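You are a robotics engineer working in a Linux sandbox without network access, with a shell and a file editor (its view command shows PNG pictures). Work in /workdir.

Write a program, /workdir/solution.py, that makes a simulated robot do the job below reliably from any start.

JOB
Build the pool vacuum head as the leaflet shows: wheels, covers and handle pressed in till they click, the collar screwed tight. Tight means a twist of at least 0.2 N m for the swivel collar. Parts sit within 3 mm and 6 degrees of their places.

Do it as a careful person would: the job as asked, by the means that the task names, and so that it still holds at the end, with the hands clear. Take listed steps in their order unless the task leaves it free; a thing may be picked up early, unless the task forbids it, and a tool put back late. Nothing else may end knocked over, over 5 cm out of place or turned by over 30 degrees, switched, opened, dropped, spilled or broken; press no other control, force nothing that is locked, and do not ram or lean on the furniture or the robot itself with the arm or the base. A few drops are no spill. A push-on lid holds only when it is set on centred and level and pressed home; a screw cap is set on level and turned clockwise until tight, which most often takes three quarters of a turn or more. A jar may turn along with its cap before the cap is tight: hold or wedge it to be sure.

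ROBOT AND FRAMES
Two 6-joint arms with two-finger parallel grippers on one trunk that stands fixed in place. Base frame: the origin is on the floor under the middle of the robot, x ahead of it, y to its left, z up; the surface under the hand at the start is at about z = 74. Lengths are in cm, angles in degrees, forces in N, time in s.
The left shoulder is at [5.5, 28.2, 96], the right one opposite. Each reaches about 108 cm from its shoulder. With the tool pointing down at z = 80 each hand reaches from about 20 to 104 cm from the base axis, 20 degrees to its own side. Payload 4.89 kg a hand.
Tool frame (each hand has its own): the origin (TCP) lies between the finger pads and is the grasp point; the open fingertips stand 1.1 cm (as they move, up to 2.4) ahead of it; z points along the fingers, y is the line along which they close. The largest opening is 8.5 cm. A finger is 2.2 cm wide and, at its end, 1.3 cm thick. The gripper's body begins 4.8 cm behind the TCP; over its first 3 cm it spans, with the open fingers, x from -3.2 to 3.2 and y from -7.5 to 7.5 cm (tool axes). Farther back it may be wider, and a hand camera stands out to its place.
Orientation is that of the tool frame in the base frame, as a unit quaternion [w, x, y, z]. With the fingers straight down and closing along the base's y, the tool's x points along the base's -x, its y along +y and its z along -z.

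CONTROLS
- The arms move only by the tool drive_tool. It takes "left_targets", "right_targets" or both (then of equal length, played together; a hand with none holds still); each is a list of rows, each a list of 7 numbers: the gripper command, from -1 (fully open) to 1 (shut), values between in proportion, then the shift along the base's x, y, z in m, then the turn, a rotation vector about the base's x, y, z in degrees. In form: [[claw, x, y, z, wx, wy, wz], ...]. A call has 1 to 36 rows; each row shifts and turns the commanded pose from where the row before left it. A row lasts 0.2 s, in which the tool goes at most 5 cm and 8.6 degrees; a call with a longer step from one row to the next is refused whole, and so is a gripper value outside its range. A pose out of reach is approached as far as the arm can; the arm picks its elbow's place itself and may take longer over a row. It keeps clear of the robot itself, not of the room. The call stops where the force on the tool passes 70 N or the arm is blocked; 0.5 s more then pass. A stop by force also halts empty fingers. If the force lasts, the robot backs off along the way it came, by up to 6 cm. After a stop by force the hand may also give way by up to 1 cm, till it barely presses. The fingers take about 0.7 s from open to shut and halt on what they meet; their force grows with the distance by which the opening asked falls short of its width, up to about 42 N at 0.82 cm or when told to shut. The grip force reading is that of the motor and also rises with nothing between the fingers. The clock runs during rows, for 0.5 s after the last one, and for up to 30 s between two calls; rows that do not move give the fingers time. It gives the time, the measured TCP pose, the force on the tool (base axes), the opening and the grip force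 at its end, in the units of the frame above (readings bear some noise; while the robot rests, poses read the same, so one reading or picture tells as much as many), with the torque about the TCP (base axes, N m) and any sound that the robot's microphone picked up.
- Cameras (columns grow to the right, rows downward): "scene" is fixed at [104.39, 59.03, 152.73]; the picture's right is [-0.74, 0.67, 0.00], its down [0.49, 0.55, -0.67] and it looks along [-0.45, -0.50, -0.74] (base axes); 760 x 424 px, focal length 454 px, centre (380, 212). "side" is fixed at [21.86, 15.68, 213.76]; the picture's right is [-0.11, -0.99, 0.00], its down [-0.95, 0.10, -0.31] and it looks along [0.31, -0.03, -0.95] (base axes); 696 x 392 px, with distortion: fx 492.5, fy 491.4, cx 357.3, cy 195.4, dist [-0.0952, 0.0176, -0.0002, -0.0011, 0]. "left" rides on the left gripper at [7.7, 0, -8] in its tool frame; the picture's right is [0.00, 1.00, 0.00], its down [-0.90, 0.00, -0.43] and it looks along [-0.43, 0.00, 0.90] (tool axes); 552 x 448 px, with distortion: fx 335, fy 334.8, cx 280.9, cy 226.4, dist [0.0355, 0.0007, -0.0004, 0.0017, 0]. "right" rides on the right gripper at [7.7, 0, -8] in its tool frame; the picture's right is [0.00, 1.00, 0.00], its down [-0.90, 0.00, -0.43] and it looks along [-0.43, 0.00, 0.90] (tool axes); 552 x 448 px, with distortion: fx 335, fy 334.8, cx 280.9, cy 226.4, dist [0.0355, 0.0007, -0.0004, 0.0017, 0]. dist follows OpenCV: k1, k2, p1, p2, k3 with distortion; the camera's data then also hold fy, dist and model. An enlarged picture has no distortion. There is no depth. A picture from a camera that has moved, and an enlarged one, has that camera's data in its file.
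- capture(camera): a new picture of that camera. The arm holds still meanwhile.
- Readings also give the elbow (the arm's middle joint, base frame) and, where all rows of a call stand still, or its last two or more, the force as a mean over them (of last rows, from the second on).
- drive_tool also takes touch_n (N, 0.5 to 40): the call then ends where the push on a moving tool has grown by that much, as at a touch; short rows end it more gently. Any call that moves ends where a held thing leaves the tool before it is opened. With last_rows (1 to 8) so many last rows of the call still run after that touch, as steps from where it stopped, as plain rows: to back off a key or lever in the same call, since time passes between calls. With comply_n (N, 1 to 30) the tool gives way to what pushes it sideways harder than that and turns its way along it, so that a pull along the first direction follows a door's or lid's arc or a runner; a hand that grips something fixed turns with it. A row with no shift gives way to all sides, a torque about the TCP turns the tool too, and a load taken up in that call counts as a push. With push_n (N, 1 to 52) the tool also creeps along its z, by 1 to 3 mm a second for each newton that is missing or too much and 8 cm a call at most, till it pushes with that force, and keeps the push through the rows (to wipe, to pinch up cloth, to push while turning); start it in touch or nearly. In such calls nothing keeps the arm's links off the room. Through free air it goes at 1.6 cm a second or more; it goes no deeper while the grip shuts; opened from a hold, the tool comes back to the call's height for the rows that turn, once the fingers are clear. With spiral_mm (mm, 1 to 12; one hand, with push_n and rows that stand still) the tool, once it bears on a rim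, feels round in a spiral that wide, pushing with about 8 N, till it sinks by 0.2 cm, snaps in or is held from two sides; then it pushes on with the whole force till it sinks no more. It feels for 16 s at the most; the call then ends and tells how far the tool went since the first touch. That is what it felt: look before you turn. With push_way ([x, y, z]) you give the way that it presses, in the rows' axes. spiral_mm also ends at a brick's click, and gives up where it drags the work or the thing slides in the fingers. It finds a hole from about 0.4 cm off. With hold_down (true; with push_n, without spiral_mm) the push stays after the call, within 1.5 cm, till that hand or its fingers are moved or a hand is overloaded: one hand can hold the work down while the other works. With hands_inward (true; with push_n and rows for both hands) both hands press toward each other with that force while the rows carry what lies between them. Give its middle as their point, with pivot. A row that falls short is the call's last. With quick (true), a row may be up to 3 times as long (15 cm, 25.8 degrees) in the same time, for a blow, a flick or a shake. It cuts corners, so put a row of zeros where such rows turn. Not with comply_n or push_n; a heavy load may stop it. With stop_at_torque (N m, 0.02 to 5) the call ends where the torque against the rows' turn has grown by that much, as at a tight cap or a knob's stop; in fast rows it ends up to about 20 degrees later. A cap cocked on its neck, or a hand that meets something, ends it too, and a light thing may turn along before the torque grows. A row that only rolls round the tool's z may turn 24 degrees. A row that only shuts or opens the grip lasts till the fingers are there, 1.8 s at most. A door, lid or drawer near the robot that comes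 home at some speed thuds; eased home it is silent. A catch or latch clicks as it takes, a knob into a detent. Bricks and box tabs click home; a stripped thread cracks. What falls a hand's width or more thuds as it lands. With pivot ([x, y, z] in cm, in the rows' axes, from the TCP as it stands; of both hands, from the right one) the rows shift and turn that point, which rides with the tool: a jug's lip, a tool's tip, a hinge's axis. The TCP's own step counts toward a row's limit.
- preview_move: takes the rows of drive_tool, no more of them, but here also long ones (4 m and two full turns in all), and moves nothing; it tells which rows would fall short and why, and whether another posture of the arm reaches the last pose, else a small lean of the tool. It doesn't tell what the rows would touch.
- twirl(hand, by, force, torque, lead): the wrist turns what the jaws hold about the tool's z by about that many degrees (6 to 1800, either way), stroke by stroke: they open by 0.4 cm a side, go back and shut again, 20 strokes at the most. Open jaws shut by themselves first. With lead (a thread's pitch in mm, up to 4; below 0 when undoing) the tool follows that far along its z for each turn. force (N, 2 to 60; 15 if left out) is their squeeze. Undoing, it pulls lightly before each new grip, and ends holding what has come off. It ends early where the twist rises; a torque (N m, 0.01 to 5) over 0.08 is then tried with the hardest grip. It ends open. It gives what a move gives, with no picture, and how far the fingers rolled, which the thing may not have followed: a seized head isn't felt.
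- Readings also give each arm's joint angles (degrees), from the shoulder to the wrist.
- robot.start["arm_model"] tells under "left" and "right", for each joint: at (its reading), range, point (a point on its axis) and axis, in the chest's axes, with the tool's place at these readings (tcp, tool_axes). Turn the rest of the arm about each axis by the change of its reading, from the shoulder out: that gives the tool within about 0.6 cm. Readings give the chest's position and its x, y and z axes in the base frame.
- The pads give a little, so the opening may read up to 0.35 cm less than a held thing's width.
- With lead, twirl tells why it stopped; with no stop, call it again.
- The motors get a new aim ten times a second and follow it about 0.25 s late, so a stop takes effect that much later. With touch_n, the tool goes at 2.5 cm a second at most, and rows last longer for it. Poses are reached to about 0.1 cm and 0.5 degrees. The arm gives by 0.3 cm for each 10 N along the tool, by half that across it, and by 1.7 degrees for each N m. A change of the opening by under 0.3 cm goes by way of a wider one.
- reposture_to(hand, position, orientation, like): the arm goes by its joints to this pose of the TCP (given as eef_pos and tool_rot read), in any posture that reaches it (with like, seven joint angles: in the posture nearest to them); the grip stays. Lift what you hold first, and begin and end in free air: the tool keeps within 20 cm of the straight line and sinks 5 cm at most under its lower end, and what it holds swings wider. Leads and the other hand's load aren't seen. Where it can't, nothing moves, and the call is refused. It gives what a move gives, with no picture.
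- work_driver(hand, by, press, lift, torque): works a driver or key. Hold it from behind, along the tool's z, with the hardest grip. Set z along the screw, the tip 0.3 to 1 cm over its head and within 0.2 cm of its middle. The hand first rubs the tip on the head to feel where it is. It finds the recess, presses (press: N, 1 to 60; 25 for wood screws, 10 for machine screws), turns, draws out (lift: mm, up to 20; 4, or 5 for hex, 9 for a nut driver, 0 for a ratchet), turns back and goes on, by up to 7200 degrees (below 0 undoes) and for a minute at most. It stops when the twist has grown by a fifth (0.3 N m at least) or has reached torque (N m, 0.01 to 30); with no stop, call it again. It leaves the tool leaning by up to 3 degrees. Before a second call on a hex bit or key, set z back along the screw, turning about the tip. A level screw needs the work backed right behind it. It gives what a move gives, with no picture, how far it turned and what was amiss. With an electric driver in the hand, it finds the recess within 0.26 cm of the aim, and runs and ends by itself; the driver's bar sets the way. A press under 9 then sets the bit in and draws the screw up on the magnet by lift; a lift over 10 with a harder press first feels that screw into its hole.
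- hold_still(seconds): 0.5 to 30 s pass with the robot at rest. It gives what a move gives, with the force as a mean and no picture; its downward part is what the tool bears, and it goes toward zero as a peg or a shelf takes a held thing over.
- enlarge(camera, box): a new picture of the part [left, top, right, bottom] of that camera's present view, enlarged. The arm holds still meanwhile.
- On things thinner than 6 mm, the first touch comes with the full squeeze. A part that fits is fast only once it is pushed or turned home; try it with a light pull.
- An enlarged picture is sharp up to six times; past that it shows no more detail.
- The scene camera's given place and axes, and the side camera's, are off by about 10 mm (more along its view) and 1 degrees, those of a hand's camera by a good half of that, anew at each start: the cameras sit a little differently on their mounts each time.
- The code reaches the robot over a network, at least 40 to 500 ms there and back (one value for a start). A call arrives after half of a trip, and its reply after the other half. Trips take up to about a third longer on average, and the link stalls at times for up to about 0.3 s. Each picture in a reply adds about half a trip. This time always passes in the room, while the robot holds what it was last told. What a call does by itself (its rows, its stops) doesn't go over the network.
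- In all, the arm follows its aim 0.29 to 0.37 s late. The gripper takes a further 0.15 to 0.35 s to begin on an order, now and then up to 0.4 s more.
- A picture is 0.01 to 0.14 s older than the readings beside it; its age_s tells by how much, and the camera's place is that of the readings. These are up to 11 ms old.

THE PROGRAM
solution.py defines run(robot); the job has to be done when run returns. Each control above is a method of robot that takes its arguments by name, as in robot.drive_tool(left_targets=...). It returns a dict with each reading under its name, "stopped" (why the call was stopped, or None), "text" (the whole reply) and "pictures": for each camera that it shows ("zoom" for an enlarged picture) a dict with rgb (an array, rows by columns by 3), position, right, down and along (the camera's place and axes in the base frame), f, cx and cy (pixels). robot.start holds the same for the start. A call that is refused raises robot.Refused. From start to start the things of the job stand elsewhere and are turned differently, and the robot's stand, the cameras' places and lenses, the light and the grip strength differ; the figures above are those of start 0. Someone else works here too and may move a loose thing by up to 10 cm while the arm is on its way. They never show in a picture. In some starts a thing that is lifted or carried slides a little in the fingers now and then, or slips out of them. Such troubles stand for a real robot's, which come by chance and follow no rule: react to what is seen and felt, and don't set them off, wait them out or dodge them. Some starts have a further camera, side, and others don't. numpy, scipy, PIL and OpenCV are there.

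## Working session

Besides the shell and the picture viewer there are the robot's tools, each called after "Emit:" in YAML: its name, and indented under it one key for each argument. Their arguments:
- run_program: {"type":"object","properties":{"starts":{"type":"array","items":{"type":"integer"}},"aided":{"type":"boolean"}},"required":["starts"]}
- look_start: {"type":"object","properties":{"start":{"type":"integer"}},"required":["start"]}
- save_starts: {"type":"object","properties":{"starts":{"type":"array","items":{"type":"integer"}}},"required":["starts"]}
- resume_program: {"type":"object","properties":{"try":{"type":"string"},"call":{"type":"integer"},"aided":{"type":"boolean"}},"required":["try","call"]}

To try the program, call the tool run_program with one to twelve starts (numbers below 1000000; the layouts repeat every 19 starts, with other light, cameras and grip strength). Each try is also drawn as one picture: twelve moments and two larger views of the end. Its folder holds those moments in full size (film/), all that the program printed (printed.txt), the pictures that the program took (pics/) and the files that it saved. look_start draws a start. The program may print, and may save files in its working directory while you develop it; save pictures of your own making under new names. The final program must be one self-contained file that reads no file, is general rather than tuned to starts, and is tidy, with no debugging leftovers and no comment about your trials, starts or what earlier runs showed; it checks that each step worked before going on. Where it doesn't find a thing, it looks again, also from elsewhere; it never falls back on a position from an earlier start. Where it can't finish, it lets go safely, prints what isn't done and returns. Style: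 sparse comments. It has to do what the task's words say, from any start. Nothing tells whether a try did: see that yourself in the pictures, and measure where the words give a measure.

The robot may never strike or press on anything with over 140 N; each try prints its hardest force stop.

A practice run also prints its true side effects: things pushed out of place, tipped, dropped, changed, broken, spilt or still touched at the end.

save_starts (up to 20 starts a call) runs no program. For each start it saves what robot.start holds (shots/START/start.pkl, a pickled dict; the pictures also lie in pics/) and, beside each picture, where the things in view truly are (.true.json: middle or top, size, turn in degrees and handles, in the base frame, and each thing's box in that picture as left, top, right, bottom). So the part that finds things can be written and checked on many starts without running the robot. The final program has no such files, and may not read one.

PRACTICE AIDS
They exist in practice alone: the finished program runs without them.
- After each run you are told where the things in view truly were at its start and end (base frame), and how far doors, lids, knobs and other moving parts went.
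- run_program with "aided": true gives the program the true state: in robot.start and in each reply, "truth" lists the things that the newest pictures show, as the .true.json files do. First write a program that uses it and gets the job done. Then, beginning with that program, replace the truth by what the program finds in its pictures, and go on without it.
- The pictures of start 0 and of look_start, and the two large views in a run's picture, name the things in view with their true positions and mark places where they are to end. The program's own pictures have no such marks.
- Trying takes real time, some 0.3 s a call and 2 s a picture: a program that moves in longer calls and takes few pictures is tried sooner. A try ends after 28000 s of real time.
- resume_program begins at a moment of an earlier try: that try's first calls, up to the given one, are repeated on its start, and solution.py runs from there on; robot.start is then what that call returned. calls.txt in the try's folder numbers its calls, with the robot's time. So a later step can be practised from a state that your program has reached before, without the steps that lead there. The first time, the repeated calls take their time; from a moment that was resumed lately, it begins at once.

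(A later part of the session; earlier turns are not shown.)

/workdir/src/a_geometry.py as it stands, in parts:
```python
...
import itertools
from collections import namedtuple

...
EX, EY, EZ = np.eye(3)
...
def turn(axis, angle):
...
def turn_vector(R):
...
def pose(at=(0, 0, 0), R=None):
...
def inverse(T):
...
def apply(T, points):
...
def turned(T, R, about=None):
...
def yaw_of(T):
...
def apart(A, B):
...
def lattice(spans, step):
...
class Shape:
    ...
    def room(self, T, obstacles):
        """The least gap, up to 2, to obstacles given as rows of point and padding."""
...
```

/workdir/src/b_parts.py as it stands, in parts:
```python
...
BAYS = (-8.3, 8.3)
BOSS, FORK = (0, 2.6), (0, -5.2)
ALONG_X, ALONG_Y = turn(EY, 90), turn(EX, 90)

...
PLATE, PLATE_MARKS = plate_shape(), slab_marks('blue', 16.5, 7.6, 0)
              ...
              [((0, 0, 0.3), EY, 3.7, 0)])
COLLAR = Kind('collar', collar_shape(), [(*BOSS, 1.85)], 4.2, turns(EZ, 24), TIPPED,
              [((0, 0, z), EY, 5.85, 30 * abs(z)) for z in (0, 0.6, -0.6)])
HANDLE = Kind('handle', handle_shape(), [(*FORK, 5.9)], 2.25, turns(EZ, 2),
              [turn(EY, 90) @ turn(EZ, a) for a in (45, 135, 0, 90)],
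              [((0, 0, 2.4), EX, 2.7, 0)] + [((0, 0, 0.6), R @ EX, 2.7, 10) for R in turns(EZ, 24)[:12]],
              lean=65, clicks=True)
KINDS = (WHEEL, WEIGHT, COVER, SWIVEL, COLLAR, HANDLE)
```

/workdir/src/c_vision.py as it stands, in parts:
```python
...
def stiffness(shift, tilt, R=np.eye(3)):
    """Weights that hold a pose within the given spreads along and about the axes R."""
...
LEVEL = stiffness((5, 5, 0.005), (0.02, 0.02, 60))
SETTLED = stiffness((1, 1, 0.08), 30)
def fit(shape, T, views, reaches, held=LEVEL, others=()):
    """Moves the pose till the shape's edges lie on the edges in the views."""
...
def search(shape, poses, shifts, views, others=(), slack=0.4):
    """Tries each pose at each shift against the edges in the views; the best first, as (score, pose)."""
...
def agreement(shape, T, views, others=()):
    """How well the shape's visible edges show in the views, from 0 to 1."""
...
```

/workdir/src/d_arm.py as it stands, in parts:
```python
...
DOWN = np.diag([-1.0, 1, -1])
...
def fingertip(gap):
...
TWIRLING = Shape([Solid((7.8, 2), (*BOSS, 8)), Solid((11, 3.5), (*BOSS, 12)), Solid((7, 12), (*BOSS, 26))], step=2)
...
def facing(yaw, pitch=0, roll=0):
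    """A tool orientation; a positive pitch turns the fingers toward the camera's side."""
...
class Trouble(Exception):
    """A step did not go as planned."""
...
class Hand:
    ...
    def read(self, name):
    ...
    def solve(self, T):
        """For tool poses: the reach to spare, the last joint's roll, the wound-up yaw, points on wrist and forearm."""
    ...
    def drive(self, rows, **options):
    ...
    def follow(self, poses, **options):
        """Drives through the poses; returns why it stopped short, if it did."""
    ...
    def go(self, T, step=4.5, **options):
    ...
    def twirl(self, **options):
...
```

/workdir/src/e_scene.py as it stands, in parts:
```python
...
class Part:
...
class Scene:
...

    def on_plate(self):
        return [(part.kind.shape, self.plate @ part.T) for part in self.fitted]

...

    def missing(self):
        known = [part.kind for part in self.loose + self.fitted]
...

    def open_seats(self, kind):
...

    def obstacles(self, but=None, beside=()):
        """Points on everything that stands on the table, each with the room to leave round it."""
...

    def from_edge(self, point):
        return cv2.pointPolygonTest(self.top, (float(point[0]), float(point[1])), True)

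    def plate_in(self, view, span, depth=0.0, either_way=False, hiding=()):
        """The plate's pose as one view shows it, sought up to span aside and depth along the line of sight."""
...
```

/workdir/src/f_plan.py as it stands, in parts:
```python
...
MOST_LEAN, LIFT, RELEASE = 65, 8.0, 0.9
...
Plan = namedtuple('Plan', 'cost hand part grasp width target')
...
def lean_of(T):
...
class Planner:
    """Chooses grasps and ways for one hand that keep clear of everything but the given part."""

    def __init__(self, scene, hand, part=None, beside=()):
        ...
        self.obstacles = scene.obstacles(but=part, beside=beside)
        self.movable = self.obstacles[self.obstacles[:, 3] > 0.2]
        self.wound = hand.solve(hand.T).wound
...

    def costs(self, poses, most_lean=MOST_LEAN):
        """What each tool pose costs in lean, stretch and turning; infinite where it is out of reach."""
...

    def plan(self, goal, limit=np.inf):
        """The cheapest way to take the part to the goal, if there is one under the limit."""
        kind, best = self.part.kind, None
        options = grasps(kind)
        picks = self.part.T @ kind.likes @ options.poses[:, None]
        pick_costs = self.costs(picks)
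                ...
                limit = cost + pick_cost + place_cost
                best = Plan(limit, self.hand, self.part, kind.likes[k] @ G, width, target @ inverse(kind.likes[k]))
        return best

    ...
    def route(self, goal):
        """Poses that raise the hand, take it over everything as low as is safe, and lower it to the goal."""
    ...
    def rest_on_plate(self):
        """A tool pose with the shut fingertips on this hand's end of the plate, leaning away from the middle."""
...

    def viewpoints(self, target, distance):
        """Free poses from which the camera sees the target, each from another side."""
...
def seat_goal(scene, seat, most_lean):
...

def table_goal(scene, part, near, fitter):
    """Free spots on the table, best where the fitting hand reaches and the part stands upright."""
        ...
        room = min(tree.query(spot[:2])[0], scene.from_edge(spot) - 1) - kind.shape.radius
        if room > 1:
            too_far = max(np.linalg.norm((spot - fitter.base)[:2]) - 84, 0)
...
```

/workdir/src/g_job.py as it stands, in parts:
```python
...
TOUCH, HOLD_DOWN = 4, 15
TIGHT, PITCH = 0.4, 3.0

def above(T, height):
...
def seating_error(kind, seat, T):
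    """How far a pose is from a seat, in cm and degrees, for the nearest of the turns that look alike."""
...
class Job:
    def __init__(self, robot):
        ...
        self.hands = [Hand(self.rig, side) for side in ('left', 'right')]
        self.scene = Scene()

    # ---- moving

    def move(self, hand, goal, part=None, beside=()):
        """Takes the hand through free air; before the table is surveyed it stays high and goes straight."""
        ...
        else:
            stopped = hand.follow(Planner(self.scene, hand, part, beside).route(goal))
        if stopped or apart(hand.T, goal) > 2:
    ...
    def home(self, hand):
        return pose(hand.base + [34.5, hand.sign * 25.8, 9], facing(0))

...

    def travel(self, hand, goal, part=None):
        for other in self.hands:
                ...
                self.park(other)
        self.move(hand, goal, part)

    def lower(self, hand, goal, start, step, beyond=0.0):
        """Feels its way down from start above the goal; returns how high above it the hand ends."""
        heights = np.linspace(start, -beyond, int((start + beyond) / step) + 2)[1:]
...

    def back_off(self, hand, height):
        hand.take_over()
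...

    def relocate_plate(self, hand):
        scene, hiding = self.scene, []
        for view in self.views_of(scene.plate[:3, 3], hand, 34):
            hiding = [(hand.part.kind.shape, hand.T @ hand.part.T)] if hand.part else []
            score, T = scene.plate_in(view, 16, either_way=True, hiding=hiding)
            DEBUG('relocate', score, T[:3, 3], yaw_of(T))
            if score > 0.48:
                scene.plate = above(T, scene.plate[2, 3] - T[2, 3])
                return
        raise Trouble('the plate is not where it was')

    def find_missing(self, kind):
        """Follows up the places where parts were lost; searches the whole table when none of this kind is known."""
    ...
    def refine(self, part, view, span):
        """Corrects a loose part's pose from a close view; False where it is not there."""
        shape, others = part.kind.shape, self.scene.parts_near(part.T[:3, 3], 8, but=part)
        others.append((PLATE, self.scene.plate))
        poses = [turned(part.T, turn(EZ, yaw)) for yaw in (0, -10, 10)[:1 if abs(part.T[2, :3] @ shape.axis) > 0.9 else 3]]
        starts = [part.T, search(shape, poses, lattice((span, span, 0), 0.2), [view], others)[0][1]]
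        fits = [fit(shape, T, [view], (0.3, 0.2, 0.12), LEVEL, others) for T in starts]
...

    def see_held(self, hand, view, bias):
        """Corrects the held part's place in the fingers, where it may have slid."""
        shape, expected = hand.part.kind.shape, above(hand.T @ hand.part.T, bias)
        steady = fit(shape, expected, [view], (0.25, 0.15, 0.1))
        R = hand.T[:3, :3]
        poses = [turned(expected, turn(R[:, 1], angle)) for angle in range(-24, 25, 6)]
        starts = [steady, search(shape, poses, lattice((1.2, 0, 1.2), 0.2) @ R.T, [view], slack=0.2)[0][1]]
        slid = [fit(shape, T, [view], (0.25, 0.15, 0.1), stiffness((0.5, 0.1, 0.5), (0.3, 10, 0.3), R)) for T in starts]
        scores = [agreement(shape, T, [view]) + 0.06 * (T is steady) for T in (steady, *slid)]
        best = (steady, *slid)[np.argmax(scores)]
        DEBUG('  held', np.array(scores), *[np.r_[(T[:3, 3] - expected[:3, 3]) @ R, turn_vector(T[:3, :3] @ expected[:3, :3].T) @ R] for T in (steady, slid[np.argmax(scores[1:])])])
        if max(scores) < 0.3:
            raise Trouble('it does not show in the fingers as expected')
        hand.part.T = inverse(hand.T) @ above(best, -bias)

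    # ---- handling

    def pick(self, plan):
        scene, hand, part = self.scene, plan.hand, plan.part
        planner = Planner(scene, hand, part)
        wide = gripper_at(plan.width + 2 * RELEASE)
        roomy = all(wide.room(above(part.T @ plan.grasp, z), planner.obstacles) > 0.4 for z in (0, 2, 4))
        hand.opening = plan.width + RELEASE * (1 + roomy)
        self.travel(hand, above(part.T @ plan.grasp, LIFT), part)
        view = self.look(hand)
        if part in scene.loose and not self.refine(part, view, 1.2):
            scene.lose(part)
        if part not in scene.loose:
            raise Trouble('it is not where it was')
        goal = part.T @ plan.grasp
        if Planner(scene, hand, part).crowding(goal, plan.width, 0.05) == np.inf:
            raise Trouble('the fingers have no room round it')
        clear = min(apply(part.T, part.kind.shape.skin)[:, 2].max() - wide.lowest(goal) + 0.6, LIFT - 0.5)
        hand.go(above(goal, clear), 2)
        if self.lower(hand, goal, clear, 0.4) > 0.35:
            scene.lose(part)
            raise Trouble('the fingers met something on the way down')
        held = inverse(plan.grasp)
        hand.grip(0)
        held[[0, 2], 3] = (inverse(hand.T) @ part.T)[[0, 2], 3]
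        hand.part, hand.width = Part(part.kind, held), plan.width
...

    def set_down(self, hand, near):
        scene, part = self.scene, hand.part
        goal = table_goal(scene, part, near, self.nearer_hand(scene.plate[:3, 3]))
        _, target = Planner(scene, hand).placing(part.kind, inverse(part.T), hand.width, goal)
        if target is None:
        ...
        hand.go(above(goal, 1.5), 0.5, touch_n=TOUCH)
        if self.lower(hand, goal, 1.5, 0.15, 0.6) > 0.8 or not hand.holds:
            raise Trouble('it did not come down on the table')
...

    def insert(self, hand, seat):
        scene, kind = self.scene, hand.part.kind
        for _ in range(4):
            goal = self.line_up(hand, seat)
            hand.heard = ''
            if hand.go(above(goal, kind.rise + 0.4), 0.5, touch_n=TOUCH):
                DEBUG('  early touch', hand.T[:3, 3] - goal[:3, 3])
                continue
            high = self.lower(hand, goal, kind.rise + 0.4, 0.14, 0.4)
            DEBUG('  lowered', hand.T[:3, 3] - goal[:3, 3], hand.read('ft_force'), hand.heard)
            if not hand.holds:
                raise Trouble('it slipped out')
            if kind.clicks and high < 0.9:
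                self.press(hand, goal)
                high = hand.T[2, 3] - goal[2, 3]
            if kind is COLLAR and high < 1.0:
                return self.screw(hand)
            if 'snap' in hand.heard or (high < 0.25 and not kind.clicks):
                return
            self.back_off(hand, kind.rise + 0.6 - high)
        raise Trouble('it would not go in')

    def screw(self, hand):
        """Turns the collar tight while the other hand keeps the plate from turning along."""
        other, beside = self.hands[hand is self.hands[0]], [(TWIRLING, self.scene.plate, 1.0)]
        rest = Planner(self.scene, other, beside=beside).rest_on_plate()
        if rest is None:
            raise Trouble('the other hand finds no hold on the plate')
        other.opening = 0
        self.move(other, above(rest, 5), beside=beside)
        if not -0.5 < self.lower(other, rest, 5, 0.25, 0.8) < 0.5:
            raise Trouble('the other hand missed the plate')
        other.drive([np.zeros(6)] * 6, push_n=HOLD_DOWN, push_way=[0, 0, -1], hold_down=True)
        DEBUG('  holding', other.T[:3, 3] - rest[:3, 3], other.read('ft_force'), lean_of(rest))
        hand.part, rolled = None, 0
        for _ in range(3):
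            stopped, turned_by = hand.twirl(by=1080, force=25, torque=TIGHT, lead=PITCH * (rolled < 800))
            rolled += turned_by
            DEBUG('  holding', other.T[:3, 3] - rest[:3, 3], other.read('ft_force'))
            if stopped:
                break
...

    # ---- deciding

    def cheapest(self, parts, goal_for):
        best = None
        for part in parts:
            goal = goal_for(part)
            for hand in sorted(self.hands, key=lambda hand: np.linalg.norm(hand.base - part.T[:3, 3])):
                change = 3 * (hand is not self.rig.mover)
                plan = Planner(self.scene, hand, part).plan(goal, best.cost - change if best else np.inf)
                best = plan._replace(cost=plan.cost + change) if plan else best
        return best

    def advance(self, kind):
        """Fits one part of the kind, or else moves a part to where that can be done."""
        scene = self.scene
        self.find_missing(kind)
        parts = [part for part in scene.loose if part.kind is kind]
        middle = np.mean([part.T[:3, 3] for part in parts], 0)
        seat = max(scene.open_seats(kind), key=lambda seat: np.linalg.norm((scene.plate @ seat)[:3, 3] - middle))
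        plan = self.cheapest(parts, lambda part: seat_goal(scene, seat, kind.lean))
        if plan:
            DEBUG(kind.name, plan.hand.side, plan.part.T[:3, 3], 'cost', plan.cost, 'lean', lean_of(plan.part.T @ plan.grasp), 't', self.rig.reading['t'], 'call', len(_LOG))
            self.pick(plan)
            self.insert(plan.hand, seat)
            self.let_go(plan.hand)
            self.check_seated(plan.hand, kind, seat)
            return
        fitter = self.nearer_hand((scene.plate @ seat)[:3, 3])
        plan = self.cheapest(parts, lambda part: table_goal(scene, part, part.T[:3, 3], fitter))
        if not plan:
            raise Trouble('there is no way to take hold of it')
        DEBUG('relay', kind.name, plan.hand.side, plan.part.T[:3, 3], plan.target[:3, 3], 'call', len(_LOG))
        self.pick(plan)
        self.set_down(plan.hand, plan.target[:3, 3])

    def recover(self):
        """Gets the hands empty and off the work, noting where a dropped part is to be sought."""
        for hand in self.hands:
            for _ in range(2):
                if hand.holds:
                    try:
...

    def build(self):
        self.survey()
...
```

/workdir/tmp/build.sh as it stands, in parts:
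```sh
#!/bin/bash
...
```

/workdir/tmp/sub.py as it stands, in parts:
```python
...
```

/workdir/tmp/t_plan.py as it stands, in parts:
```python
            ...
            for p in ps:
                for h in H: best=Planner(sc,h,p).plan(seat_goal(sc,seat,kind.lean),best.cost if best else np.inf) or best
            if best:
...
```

```bash
cd /workdir; cp -r src tmp/src_bak1; cat > tmp/e1.py <<'EOF'
exec(open('tmp/sub.py').read())
sub('a_', "from collections import namedtuple", "from collections import Counter, namedtuple")
# scene
between('e_', "    def on_plate(self):", "    def missing(self):", '''    def on_plate(self, but=()):
        return [(part.kind.shape, self.plate @ part.T) for part in self.fitted if part not in but]

    def parts_near(self, point, reach, but=()):
        things = self.on_plate(but) + [(part.kind.shape, part.T) for part in self.loose if part not in but]
        return [(shape, T) for shape, T in things if np.linalg.norm(T[:3, 3] - point) < reach + shape.radius]

    def unfastened(self):
        """The fitted parts that have not clicked in and that no later part covers."""
        return [part for part in self.fitted if not part.kind.clicks and not any(
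            KINDS.index(other.kind) > KINDS.index(part.kind) and apart(other.T, part.T) < 2.5 for other in self.fitted)]

''')
between('e_', "    def obstacles(self", "    def from_edge", '''    def obstacles(self, but=(), beside=()):
        """Points on everything that stands on the table, each with the room to leave round it."""
        things = [(shape, T, 0) for shape, T in [(PLATE, self.plate), *self.on_plate(but)]] + [*self.fixtures, *beside]
        things += [(part.kind.shape, part.T, 0.3) for part in self.loose if part not in but]
        return np.vstack([np.c_[apply(T, shape.skin), np.full(len(shape.skin), pad)] for shape, T, pad in things])

''')
# planner
between('f_', '''    """Chooses grasps''', "        self.movable", '''    """Chooses grasps and ways for one hand that keep clear of everything but the given parts."""

    def __init__(self, scene, hand, but=(), beside=()):
        self.scene, self.hand = scene, hand
        self.obstacles = scene.obstacles(but, beside)
''')
sub('f_', "def plan(self, goal, limit=np.inf):", "def plan(self, part, goal, limit=np.inf):")
sub('f_', "kind, best = self.part.kind, None", "kind, best = part.kind, None")
sub('f_', "picks = self.part.T @", "picks = part.T @")
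sub('f_', "Plan(limit, self.hand, self.part,", "Plan(limit, self.hand, part,")
sub('f_', '''    def viewpoints(self''', '''    def over_collar(self, collar):
        """An upright tool pose with the fingers round the collar, where the wrist has room to turn both ways."""
        width = COLLAR.grips[0][2]
        poses = self.scene.plate @ collar.T @ COLLAR.likes @ pose((fingertip(width) - 0.45) * EZ, DOWN)
        _, k = self.cheapest(poses, self.costs(poses) + 0.03 * np.abs(self.hand.solve(poses).roll), width)
        return None if k is None else poses[k]

    def viewpoints(self''')
between('f_', "def table_goal(", "    tree = ", '''def table_goal(scene, part, near, fitter, away_from=()):
    """Free spots on the table, best where the fitting hand reaches and the part stands upright."""
    kind, spots = part.kind, []
    obstacles = scene.obstacles([part])
''')
sub('f_', "        if room > 1:", "        if room > 1 and all(np.linalg.norm((spot - place)[:2]) > 17 for place in away_from):")
sub('b_', "BOSS, FORK = (0, 2.6), (0, -5.2)", "BOSS, FORK = (0, 2.6), (0, -5.2)\nCOLLAR_SET_ON, COLLAR_TIGHT = 1.85, 1.3")
sub('b_', "[(*BOSS, 1.85)], 4.2", "[(*BOSS, COLLAR_SET_ON)], 4.2")

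# job
sub('g_', "TIGHT, PITCH = 0.4, 3.0", "TORQUE, PITCH = 0.45, 3.0")
sub('g_', "        self.scene = Scene()\n", "        self.scene = Scene()\n        self.tight = False\n")
sub('g_', "def move(self, hand, goal, part=None, beside=()):", "def move(self, hand, goal, but=(), beside=()):")
sub('g_', "Planner(self.scene, hand, part, beside).route(goal)", "Planner(self.scene, hand, but, beside).route(goal)")
sub('g_', "hand.sign * 25.8", "hand.sign * 12.2")
sub('g_', "def travel(self, hand, goal, part=None):", "def travel(self, hand, goal, but=()):")
sub('g_', "        self.move(hand, goal, part)\n", "        self.move(hand, goal, but)\n")
between('g_', '''        """Feels its way down''', "    def back_off", '''        """Feels its way down from start above the goal; returns at what height it met something."""
        heights = np.linspace(start, -beyond, int((start + beyond) / step) + 2)[1:]
        stopped = hand.follow([above(goal, z) for z in heights], touch_n=TOUCH)
        return hand.T[2, 3] - goal[2, 3] if stopped else -np.inf

''')
between('g_', "    def relocate_plate", "    def find_missing", '''    def relocate_plate(self, hand):
        scene = self.scene
        for view in self.views_of(scene.plate[:3, 3], hand, 34):
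            hiding = [(hand.part.kind.shape, hand.T @ hand.part.T)] if hand.part else []
            score, T = scene.plate_in(view, 16, either_way=True, hiding=hiding)
            DEBUG('relocate', score, T[:3, 3], yaw_of(T))
            if score > 0.48:
                scene.plate = above(T, scene.plate[2, 3] - T[2, 3])
                return
        raise Trouble('the plate is not where it was')

''')
sub('g_', "8, but=part)", "8, [part])")
sub('g_', '''        poses = [turned(part.T, turn(EZ, yaw)) for yaw in (0, -10, 10)[:1 if abs(part.T[2, :3] @ shape.axis) > 0.9 else 3]]
''', '''        yaws = [0] if abs(part.T[2, :3] @ shape.axis) > 0.9 else range(-30, 31, 10)
        poses = [turned(part.T, turn(EZ, yaw)) for yaw in yaws]
''')
between('g_', "    def see_held", "    # ---- handling", '''    def see_held(self, hand, view, bias):
        """Corrects the held part's place in the fingers, where it may have slid."""
        shape, expected, R = hand.part.kind.shape, above(hand.T @ hand.part.T, bias), hand.T[:3, :3]

        def sought(axis, angles, shifts):
            poses = [turned(expected, turn(axis, angle)) for angle in angles]
            return search(shape, poses, shifts, [view], slack=0.2)[0][1]

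        reaches, sliding = (0.25, 0.15, 0.1), stiffness((0.5, 0.1, 0.5), (0.3, 10, 0.3), R)
        spun = sought(EZ, range(-15, 16, 5), lattice((0.3, 0.3, 0), 0.1))
        slid = sought(R[:, 1], range(-24, 25, 6), lattice((1.2, 0, 1.2), 0.2) @ R.T)
        fits = [fit(shape, T, [view], reaches) for T in (expected, spun)]
        fits += [fit(shape, T, [view], reaches, sliding) for T in (fits[0], slid)]
        scores = np.array([agreement(shape, T, [view]) for T in fits]) + [0.08, 0.05, 0, 0]
        DEBUG('  held', scores, *[np.r_[(T[:3, 3] - expected[:3, 3]) @ R, turn_vector(T[:3, :3] @ expected[:3, :3].T) @ R] for T in (fits[0], fits[1 + scores[1:].argmax()])])
        if scores.max() < 0.3:
            raise Trouble('it does not show in the fingers as expected')
        hand.part.T = inverse(hand.T) @ above(fits[scores.argmax()], -bias)

    def view_of_seat(self, hand, seat):
        """A close view of a seat that also fixes the plate's pose, with its bias."""
        view = self.look(hand)
        if (bias := self.see_plate(view)) is not None:
            return view, bias
        self.relocate_plate(hand)
        for view in self.views_of((self.scene.plate @ seat)[:3, 3], hand, 22):
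            if (bias := self.see_plate(view)) is not None:
                return view, bias
        raise Trouble('the plate does not show clearly')

    def sits_right(self, part, view, bias):
        scene, shape = self.scene, part.kind.shape
        others = scene.on_plate([part]) + [(PLATE, scene.plate)]
        expected = above(scene.plate @ part.T, bias)
        fits = [fit(shape, expected, [view], (0.3, 0.2, 0.12), held, others) for held in (LEVEL, SETTLED)]
        scores = [agreement(shape, T, [view], others) for T in fits]
        off, askew = seating_error(part.kind, expected, fits[int(scores[1] > scores[0] + 0.03)])
        DEBUG('  seated', part.kind.name, np.array(scores), *[np.array(seating_error(part.kind, expected, T)) for T in fits])
        return max(scores) > 0.3 and off < 0.3 and askew < 6

    def inspect(self, hand, seat):
        """Looks at the unfastened parts round a seat; those that sit badly count as lost."""
        scene = self.scene
        view, bias = self.view_of_seat(hand, seat)
        astray = [part for part in scene.unfastened() if apart(part.T, seat) < 3 and not self.sits_right(part, view, bias)]
        for part in astray:
            scene.fitted.remove(part)
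            scene.leads.append((scene.plate @ part.T)[:3, 3])
        if astray:
            raise Trouble(f'the {astray[0].kind.name} does not sit right')

''')
sub('g_', "planner = Planner(scene, hand, part)", "planner = Planner(scene, hand, [part])")
sub('g_', "above(part.T @ plan.grasp, LIFT), part)", "above(part.T @ plan.grasp, LIFT), [part])")
sub('g_', "if Planner(scene, hand, part).crowding", "if Planner(scene, hand, [part]).crowding")
sub('g_', "self.lower(hand, goal, clear, 0.4) > 0.35:", "self.lower(hand, goal, clear, 0.4) > 0.2:")
sub('g_', "def set_down(self, hand, near):", "def set_down(self, hand, near, away_from=()):")
sub('g_', "self.nearer_hand(scene.plate[:3, 3]))\n        _, target", "self.nearer_hand(scene.plate[:3, 3]), away_from)\n        _, target")
sub('g_', "if self.lower(hand, goal, 1.5, 0.15, 0.6) > 0.8 or not hand.holds:", "if not -1 < self.lower(hand, goal, 1.5, 0.15, 1.2) < 0.8 or not hand.holds:")
between('g_', "    def insert(self", "    # ---- deciding", '''    def insert(self, hand, seat):
        kind = hand.part.kind
        for _ in range(4):
            goal = self.line_up(hand, seat)
            hand.heard = ''
            if hand.go(above(goal, kind.rise + 0.4), 0.5, touch_n=TOUCH):
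                DEBUG('  early touch', hand.T[:3, 3] - goal[:3, 3])
                continue
            high = self.lower(hand, goal, kind.rise + 0.4, 0.14, 0.6)
            DEBUG('  lowered', high, hand.T[:3, 3] - goal[:3, 3], hand.read('ft_force'), hand.heard)
            if kind.clicks and -0.6 < high < 0.9:
                self.press(hand, goal)
            if 'snap' in hand.heard:
                return
            if not hand.holds:
                raise Trouble('it slipped out')
            if not kind.clicks and -0.3 < high < 0.25:
                return
            self.back_off(hand, goal[2, 3] + kind.rise + 0.6 - hand.T[2, 3])
        raise Trouble('it would not go in')

    def mount(self, plan, seat):
        self.pick(plan)
        self.insert(plan.hand, seat)
        self.scene.fitted.append(Part(plan.part.kind, seat))
        self.let_go(plan.hand)
        self.inspect(plan.hand, seat)

    def hold_plate(self, hand, beside):
        rest = Planner(self.scene, hand, beside=beside).rest_on_plate()
        if rest is None:
            raise Trouble('the other hand finds no hold on the plate')
        hand.opening = 0
        self.move(hand, above(rest, 5), beside=beside)
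        if not -0.5 < self.lower(hand, rest, 5, 0.25, 0.8) < 0.5:
            raise Trouble('the other hand missed the plate')
        hand.drive([np.zeros(6)] * 6, push_n=HOLD_DOWN, push_way=[0, 0, -1], hold_down=True)
        DEBUG('  holding', hand.T[:3, 3] - rest[:3, 3], hand.read('ft_force'), lean_of(rest))

    def screw(self, hand, grasp):
        """Turns the collar, with the grasp given in the plate's frame; True where the twist rose as it should."""
        self.see_plate(self.look(hand))
        goal = self.scene.plate @ grasp
        hand.go(above(goal, 4.5), 2)
        if self.lower(hand, goal, 4.5, 0.3) > 0.2:
            raise Trouble('the fingers met something on the way down')
        stopped, _ = hand.twirl(by=1200, force=25, torque=TORQUE, lead=PITCH)
        return 'torque' in str(stopped)

    def collar_height(self, hand, collar):
        scene = self.scene
        view, bias = self.view_of_seat(hand, collar.T)
        others, heights = scene.on_plate([collar]), np.arange(COLLAR_TIGHT - 0.2, COLLAR_SET_ON + 0.3, 0.05)
        scores = [agreement(COLLAR.shape, scene.plate @ pose((*BOSS, z + bias)), [view], others) for z in heights]
        DEBUG('  collar', np.array(scores), heights[np.argmax(scores)])
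        return heights[np.argmax(scores)]

    def tighten(self):
        """Screws the collar home while the other hand keeps the plate from turning along."""
        scene = self.scene
        collar = next(part for part in scene.fitted if part.kind is COLLAR)
        boss, ends = (scene.plate @ collar.T)[:3, 3], apply(scene.plate, np.array([15 * EX, -15 * EX]))
        beside = [(TWIRLING, above(scene.plate, z), 1.0) for z in (0, LIFT)]
        first = self.nearer_hand(boss)
        for hand, other in sorted(itertools.permutations(self.hands), key=lambda pair: pair[0] is not first):
            planner = Planner(scene, hand, [collar])
            goal = planner.over_collar(collar)
            if (goal is not None and TWIRLING.room(scene.plate, planner.movable) > 1
                    and Planner(scene, other, beside=beside).rest_on_plate() is not None):
                break
        else:
            return self.clear_away(scene.loose, [boss, *ends])
        DEBUG('tighten', hand.side, 't', self.rig.reading['t'], 'call', len(_LOG))
        grasp = inverse(scene.plate) @ goal
        hand.opening = COLLAR.grips[0][2] + RELEASE
        self.travel(hand, above(goal, LIFT))
        self.inspect(hand, collar.T)
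        self.travel(hand, above(scene.plate @ grasp, LIFT))
        try:
            self.hold_plate(other, beside)
            resisted = self.screw(hand, grasp)
        finally:
            for each in (other, hand):
                if each.T[2, 3] < scene.table + 10:
                    self.back_off(each, LIFT)
            self.move(other, self.home(other), beside=beside)
        collar.T = pose((*BOSS, self.collar_height(hand, collar)))
        self.tight = resisted and collar.T[2, 3] < COLLAR_TIGHT + 0.27
        if not self.tight:
            raise Trouble('the collar is not tight yet')

''')
between('g_', "    # ---- deciding", "    def recover", '''    # ---- deciding

    def cheapest(self, parts, goal_for, ignored=()):
        best = None
        for part in parts:
            goal = goal_for(part)
            for hand in sorted(self.hands, key=lambda hand: np.linalg.norm(hand.base - part.T[:3, 3])):
                change = 3 * (hand is not self.rig.mover)
                plan = Planner(self.scene, hand, [part, *ignored]).plan(part, goal, best.cost - change if best else np.inf)
                best = plan._replace(cost=plan.cost + change) if plan else best
        return best

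    def table_goal(self, part, away_from=()):
        return table_goal(self.scene, part, part.T[:3, 3], self.nearer_hand(self.scene.plate[:3, 3]), away_from)

    def relay(self, plan, away_from=()):
        DEBUG('relay', plan.part.kind.name, plan.hand.side, plan.part.T[:3, 3], plan.target[:3, 3], 'call', len(_LOG))
        self.pick(plan)
        self.set_down(plan.hand, plan.target[:3, 3], away_from)

    def clear_away(self, parts, places):
        plan = self.cheapest(parts, lambda part: self.table_goal(part, places))
        if not plan:
            raise Trouble('what is in the way cannot be moved')
        self.relay(plan, places)

    def make_room(self, parts, goal_for, seat_place):
        """Moves a neighbour without which one of the parts could be taken to its goal, if there is such a one."""
        for part in parts:
            places = [part.T[:3, 3], seat_place]
            near = [other for other in self.scene.loose
                    if other is not part and np.linalg.norm(other.T[:3, 3] - places, axis=1).min() < 20]
            if near and self.cheapest([part], goal_for, near):
                needed = list(near)
                for other in near:
                    fewer = [each for each in needed if each is not other]
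                    needed = fewer if self.cheapest([part], goal_for, fewer) else needed
                self.clear_away(needed, places)
                return True
        return False

    def advance(self, kind):
        """Fits one part of the kind, or else moves a part so that this can be done."""
        scene = self.scene
        self.find_missing(kind)
        parts = [part for part in scene.loose if part.kind is kind]
        middle = np.mean([part.T[:3, 3] for part in parts], 0)
        seat = max(scene.open_seats(kind), key=lambda seat: np.linalg.norm((scene.plate @ seat)[:3, 3] - middle))
        seat_place = (scene.plate @ seat)[:3, 3]
        for lean in sorted({kind.lean, max(kind.lean, 25)}):
            goal = seat_goal(scene, seat, lean)
            if plan := self.cheapest(parts, lambda _: goal):
                DEBUG(kind.name, plan.hand.side, plan.part.T[:3, 3], 'cost', plan.cost, 'lean', lean_of(plan.part.T @ plan.grasp), lean_of(plan.target @ plan.grasp), 't', self.rig.reading['t'], 'call', len(_LOG))
                return self.mount(plan, seat)
            if self.make_room(parts, lambda _: goal, seat_place):
                return
        if plan := self.cheapest(parts, self.table_goal):
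            self.relay(plan)
        elif not self.make_room(parts, self.table_goal, seat_place):
            raise Trouble('there is no way to take hold of it')

''')
between('g_', "    def build(self):", None, '''    def steps_left(self):
        """What is still to do, in the leaflet's order: (name, action, most tries)."""
        steps = []
        for kind in KINDS:
            if self.scene.open_seats(kind):
                steps.append((f'fitting the {kind.name}', functools.partial(self.advance, kind), 3 * len(kind.seats) + 7))
            if kind is COLLAR and not self.tight:
                steps.append(('tightening the collar', self.tighten, 5))
        return steps

    def build(self):
        self.survey()
        tries = Counter()
        while steps := self.steps_left():
            name, act, most_tries = steps[0]
            tries[name] += 1
            if tries[name] > most_tries:
                raise Trouble(f'{name} failed too often')
            try:
                act()
            except Trouble as trouble:
                print(f'{name}: {trouble}')
                self.recover()

    def withdraw(self):
        self.recover()
        for hand in sorted(self.hands, key=lambda hand: hand is not self.rig.mover):
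            self.park(hand)


def run(robot):
    job = Job(robot)
    for stage in (job.build, job.withdraw):
        try:
            stage()
        except Trouble as trouble:
            print(f'Stopped: {trouble}')
    left = [name for name, _, _ in job.steps_left()]
    print('Not done: ' + ', '.join(left) if left else 'The vacuum head is built.')
''')
EOF
python3 tmp/e1.py && tmp/build.sh && sed -i 's/Planner(sc,h,p).plan(/Planner(sc,h,[p]).plan(p,/g' tmp/t_plan.py && grep -n "Planner(" src/*.py
```

```text
1737 solution.py
src/g_job.py:36:            stopped = hand.follow(Planner(self.scene, hand, but, beside).route(goal))
src/g_job.py:134:        for T in Planner(self.scene, hand).viewpoints(place, distance):
src/g_job.py:252:        planner = Planner(scene, hand, [part])
src/g_job.py:263:        if Planner(scene, hand, [part]).crowding(goal, plan.width, 0.05) == np.inf:
src/g_job.py:282:        _, target = Planner(scene, hand).placing(part.kind, inverse(part.T), hand.width, goal)
src/g_job.py:299:            _, target = Planner(scene, hand).placing(part.kind, inverse(part.T), hand.width, goal)
src/g_job.py:360:        rest = Planner(self.scene, hand, beside=beside).rest_on_plate()
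src/g_job.py:396:            planner = Planner(scene, hand, [collar])
src/g_job.py:399:                    and Planner(scene, other, beside=beside).rest_on_plate() is not None):
src/g_job.py:430:                plan = Planner(self.scene, hand, [part, *ignored]).plan(part, goal, best.cost - change if best else np.inf)
```

```bash
cd /workdir; cat > tmp/t_tw.py <<'EOF'
__name__='x'; exec(open('tmp/t_plan.py').read()); DEBUG=lambda *a:0
for s in map(int,sys.argv[1:]):
    sc,H=scene_of(s); sc.loose=[p for p in sc.loose if p.kind is HANDLE]
    sc.fitted=[Part(k,T) for k in KINDS[:5] for T in k.seats]; collar=sc.fitted[-1]
    beside=[(TWIRLING, above(sc.plate, z), 1.0) for z in (0, LIFT)]
    out=f'{s} plate {sc.plate[:2,3]} yaw {yaw_of(sc.plate):.0f} handle {[p.T[:2,3] for p in sc.loose]}'
    for h,o in itertools.permutations(H):
        pl=Planner(sc,h,[collar]); g=pl.over_collar(collar)
        o.aim=pose(o.base+[34.5,o.sign*12.2,9],facing(0)); o.rig.mover=o; o.opening=0
        o.rig.reading=dict(o.rig.reading); o.rig.reading[o.side+'_finger_gap']=0
        po=Planner(sc,o,beside=beside); r=po.rest_on_plate()
        ok=None
        if r is not None:
            try: ok=len(po.route(above(r,5)))
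            except Trouble as e: ok=str(e)
        out+=f' | {h.side[0]} grip {g is not None and round(float(h.solve(g).roll))} room {TWIRLING.room(sc.plate,pl.movable):.1f} rest {r is not None and round(float(lean_of(r)))} route {ok}'
    print(out)
EOF
python3 tmp/t_tw.py $(seq 0 18)
```

```text
0 plate [55.   7.2] yaw -91 handle [array([48.9, 29.2])] | l grip -6 room 2.0 rest 25 route 14 | r grip 4 room 2.0 rest False route None
1 plate [59.7  7.8] yaw -90 handle [array([74.4, 22.1])] | l grip -5 room 2.0 rest 25 route 14 | r grip 1 room 2.0 rest 25 route 14
2 plate [73.9 -3.1] yaw -92 handle [array([72.2, 32.6])] | l grip -6 room 2.0 rest 25 route 14 | r grip 6 room 2.0 rest 25 route 14
3 plate [73.7 -2.8] yaw -88 handle [array([85.6, 12.4])] | l grip -10 room 2.0 rest 25 route 14 | r grip 3 room 2.0 rest 25 route 14
4 plate [75.6  8.1] yaw -89 handle [array([85.8, 44.6])] | l grip -1 room 2.0 rest 25 route 15 | r grip 10 room 2.0 rest 25 route 14
5 plate [ 66.3 -21.8] yaw -90 handle [array([ 81.3, -33.5])] | l grip -7 room 2.0 rest 25 route 14 | r grip 6 room 2.0 rest 25 route 17
6 plate [75.7 -6.7] yaw -91 handle [array([77.4, 33.7])] | l grip -9 room 2.0 rest 25 route 14 | r grip 2 room 2.0 rest 25 route 15
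7 plate [66.6 10.8] yaw 78 handle [array([61.9, 47.2])] | l grip -4 room 2.0 rest 25 route 14 | r grip 0 room 2.0 rest 25 route 16
8 plate [68.8 -2.8] yaw -94 handle [array([94.9,  8.2])] | l grip -6 room 2.0 rest 25 route 14 | r grip 10 room 2.0 rest 25 route 15
9 plate [75.4  0.9] yaw -90 handle [array([64. , 24.1])] | l grip -5 room 2.0 rest 25 route 14 | r grip 7 room 2.0 rest 25 route 14
10 plate [72.7  5.7] yaw -89 handle [array([63.8, 36.3])] | l grip -4 room 2.0 rest 25 route 14 | r grip 9 room 2.0 rest 25 route 14
11 plate [67.6 -9.1] yaw -88 handle [array([61.1, 12.4])] | l grip -1 room 2.0 rest 25 route 14 | r grip 0 room 2.0 rest False route None
12 plate [68.  8.] yaw -90 handle [array([72.4, 50.1])] | l grip -2 room 2.0 rest 25 route 14 | r grip -2 room 2.0 rest 25 route 14
13 plate [59.2 -7.6] yaw -91 handle [array([55.6, 31.5])] | l grip 0 room 2.0 rest 25 route 14 | r grip 6 room 2.0 rest 25 route 14
14 plate [ 72.7 -12.9] yaw -93 handle [array([92. ,  5.9])] | l grip 3 room 2.0 rest 25 route 14 | r grip 0 room 2.0 rest 25 route 16
15 plate [58. -2.] yaw -90 handle [array([51.9, 35.1])] | l grip 2 room 2.0 rest 25 route 14 | r grip 10 room 2.0 rest 25 route 14
16 plate [74.2 10.4] yaw -89 handle [array([87., 22.])] | l grip 0 room 2.0 rest 25 route 15 | r grip -3 room 2.0 rest 25 route 14
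17 plate [50.6 -3.4] yaw -88 handle [array([72.8, -0.5])] | l grip -4 room 2.0 rest 25 route 14 | r grip 10 room 2.0 rest 25 route 14
18 plate [76.3 -4.3] yaw 93 handle [array([90.3, 16.5])] | l grip 2 room 2.0 rest 25 route 15 | r grip 1 room 2.0 rest 25 route 14
```

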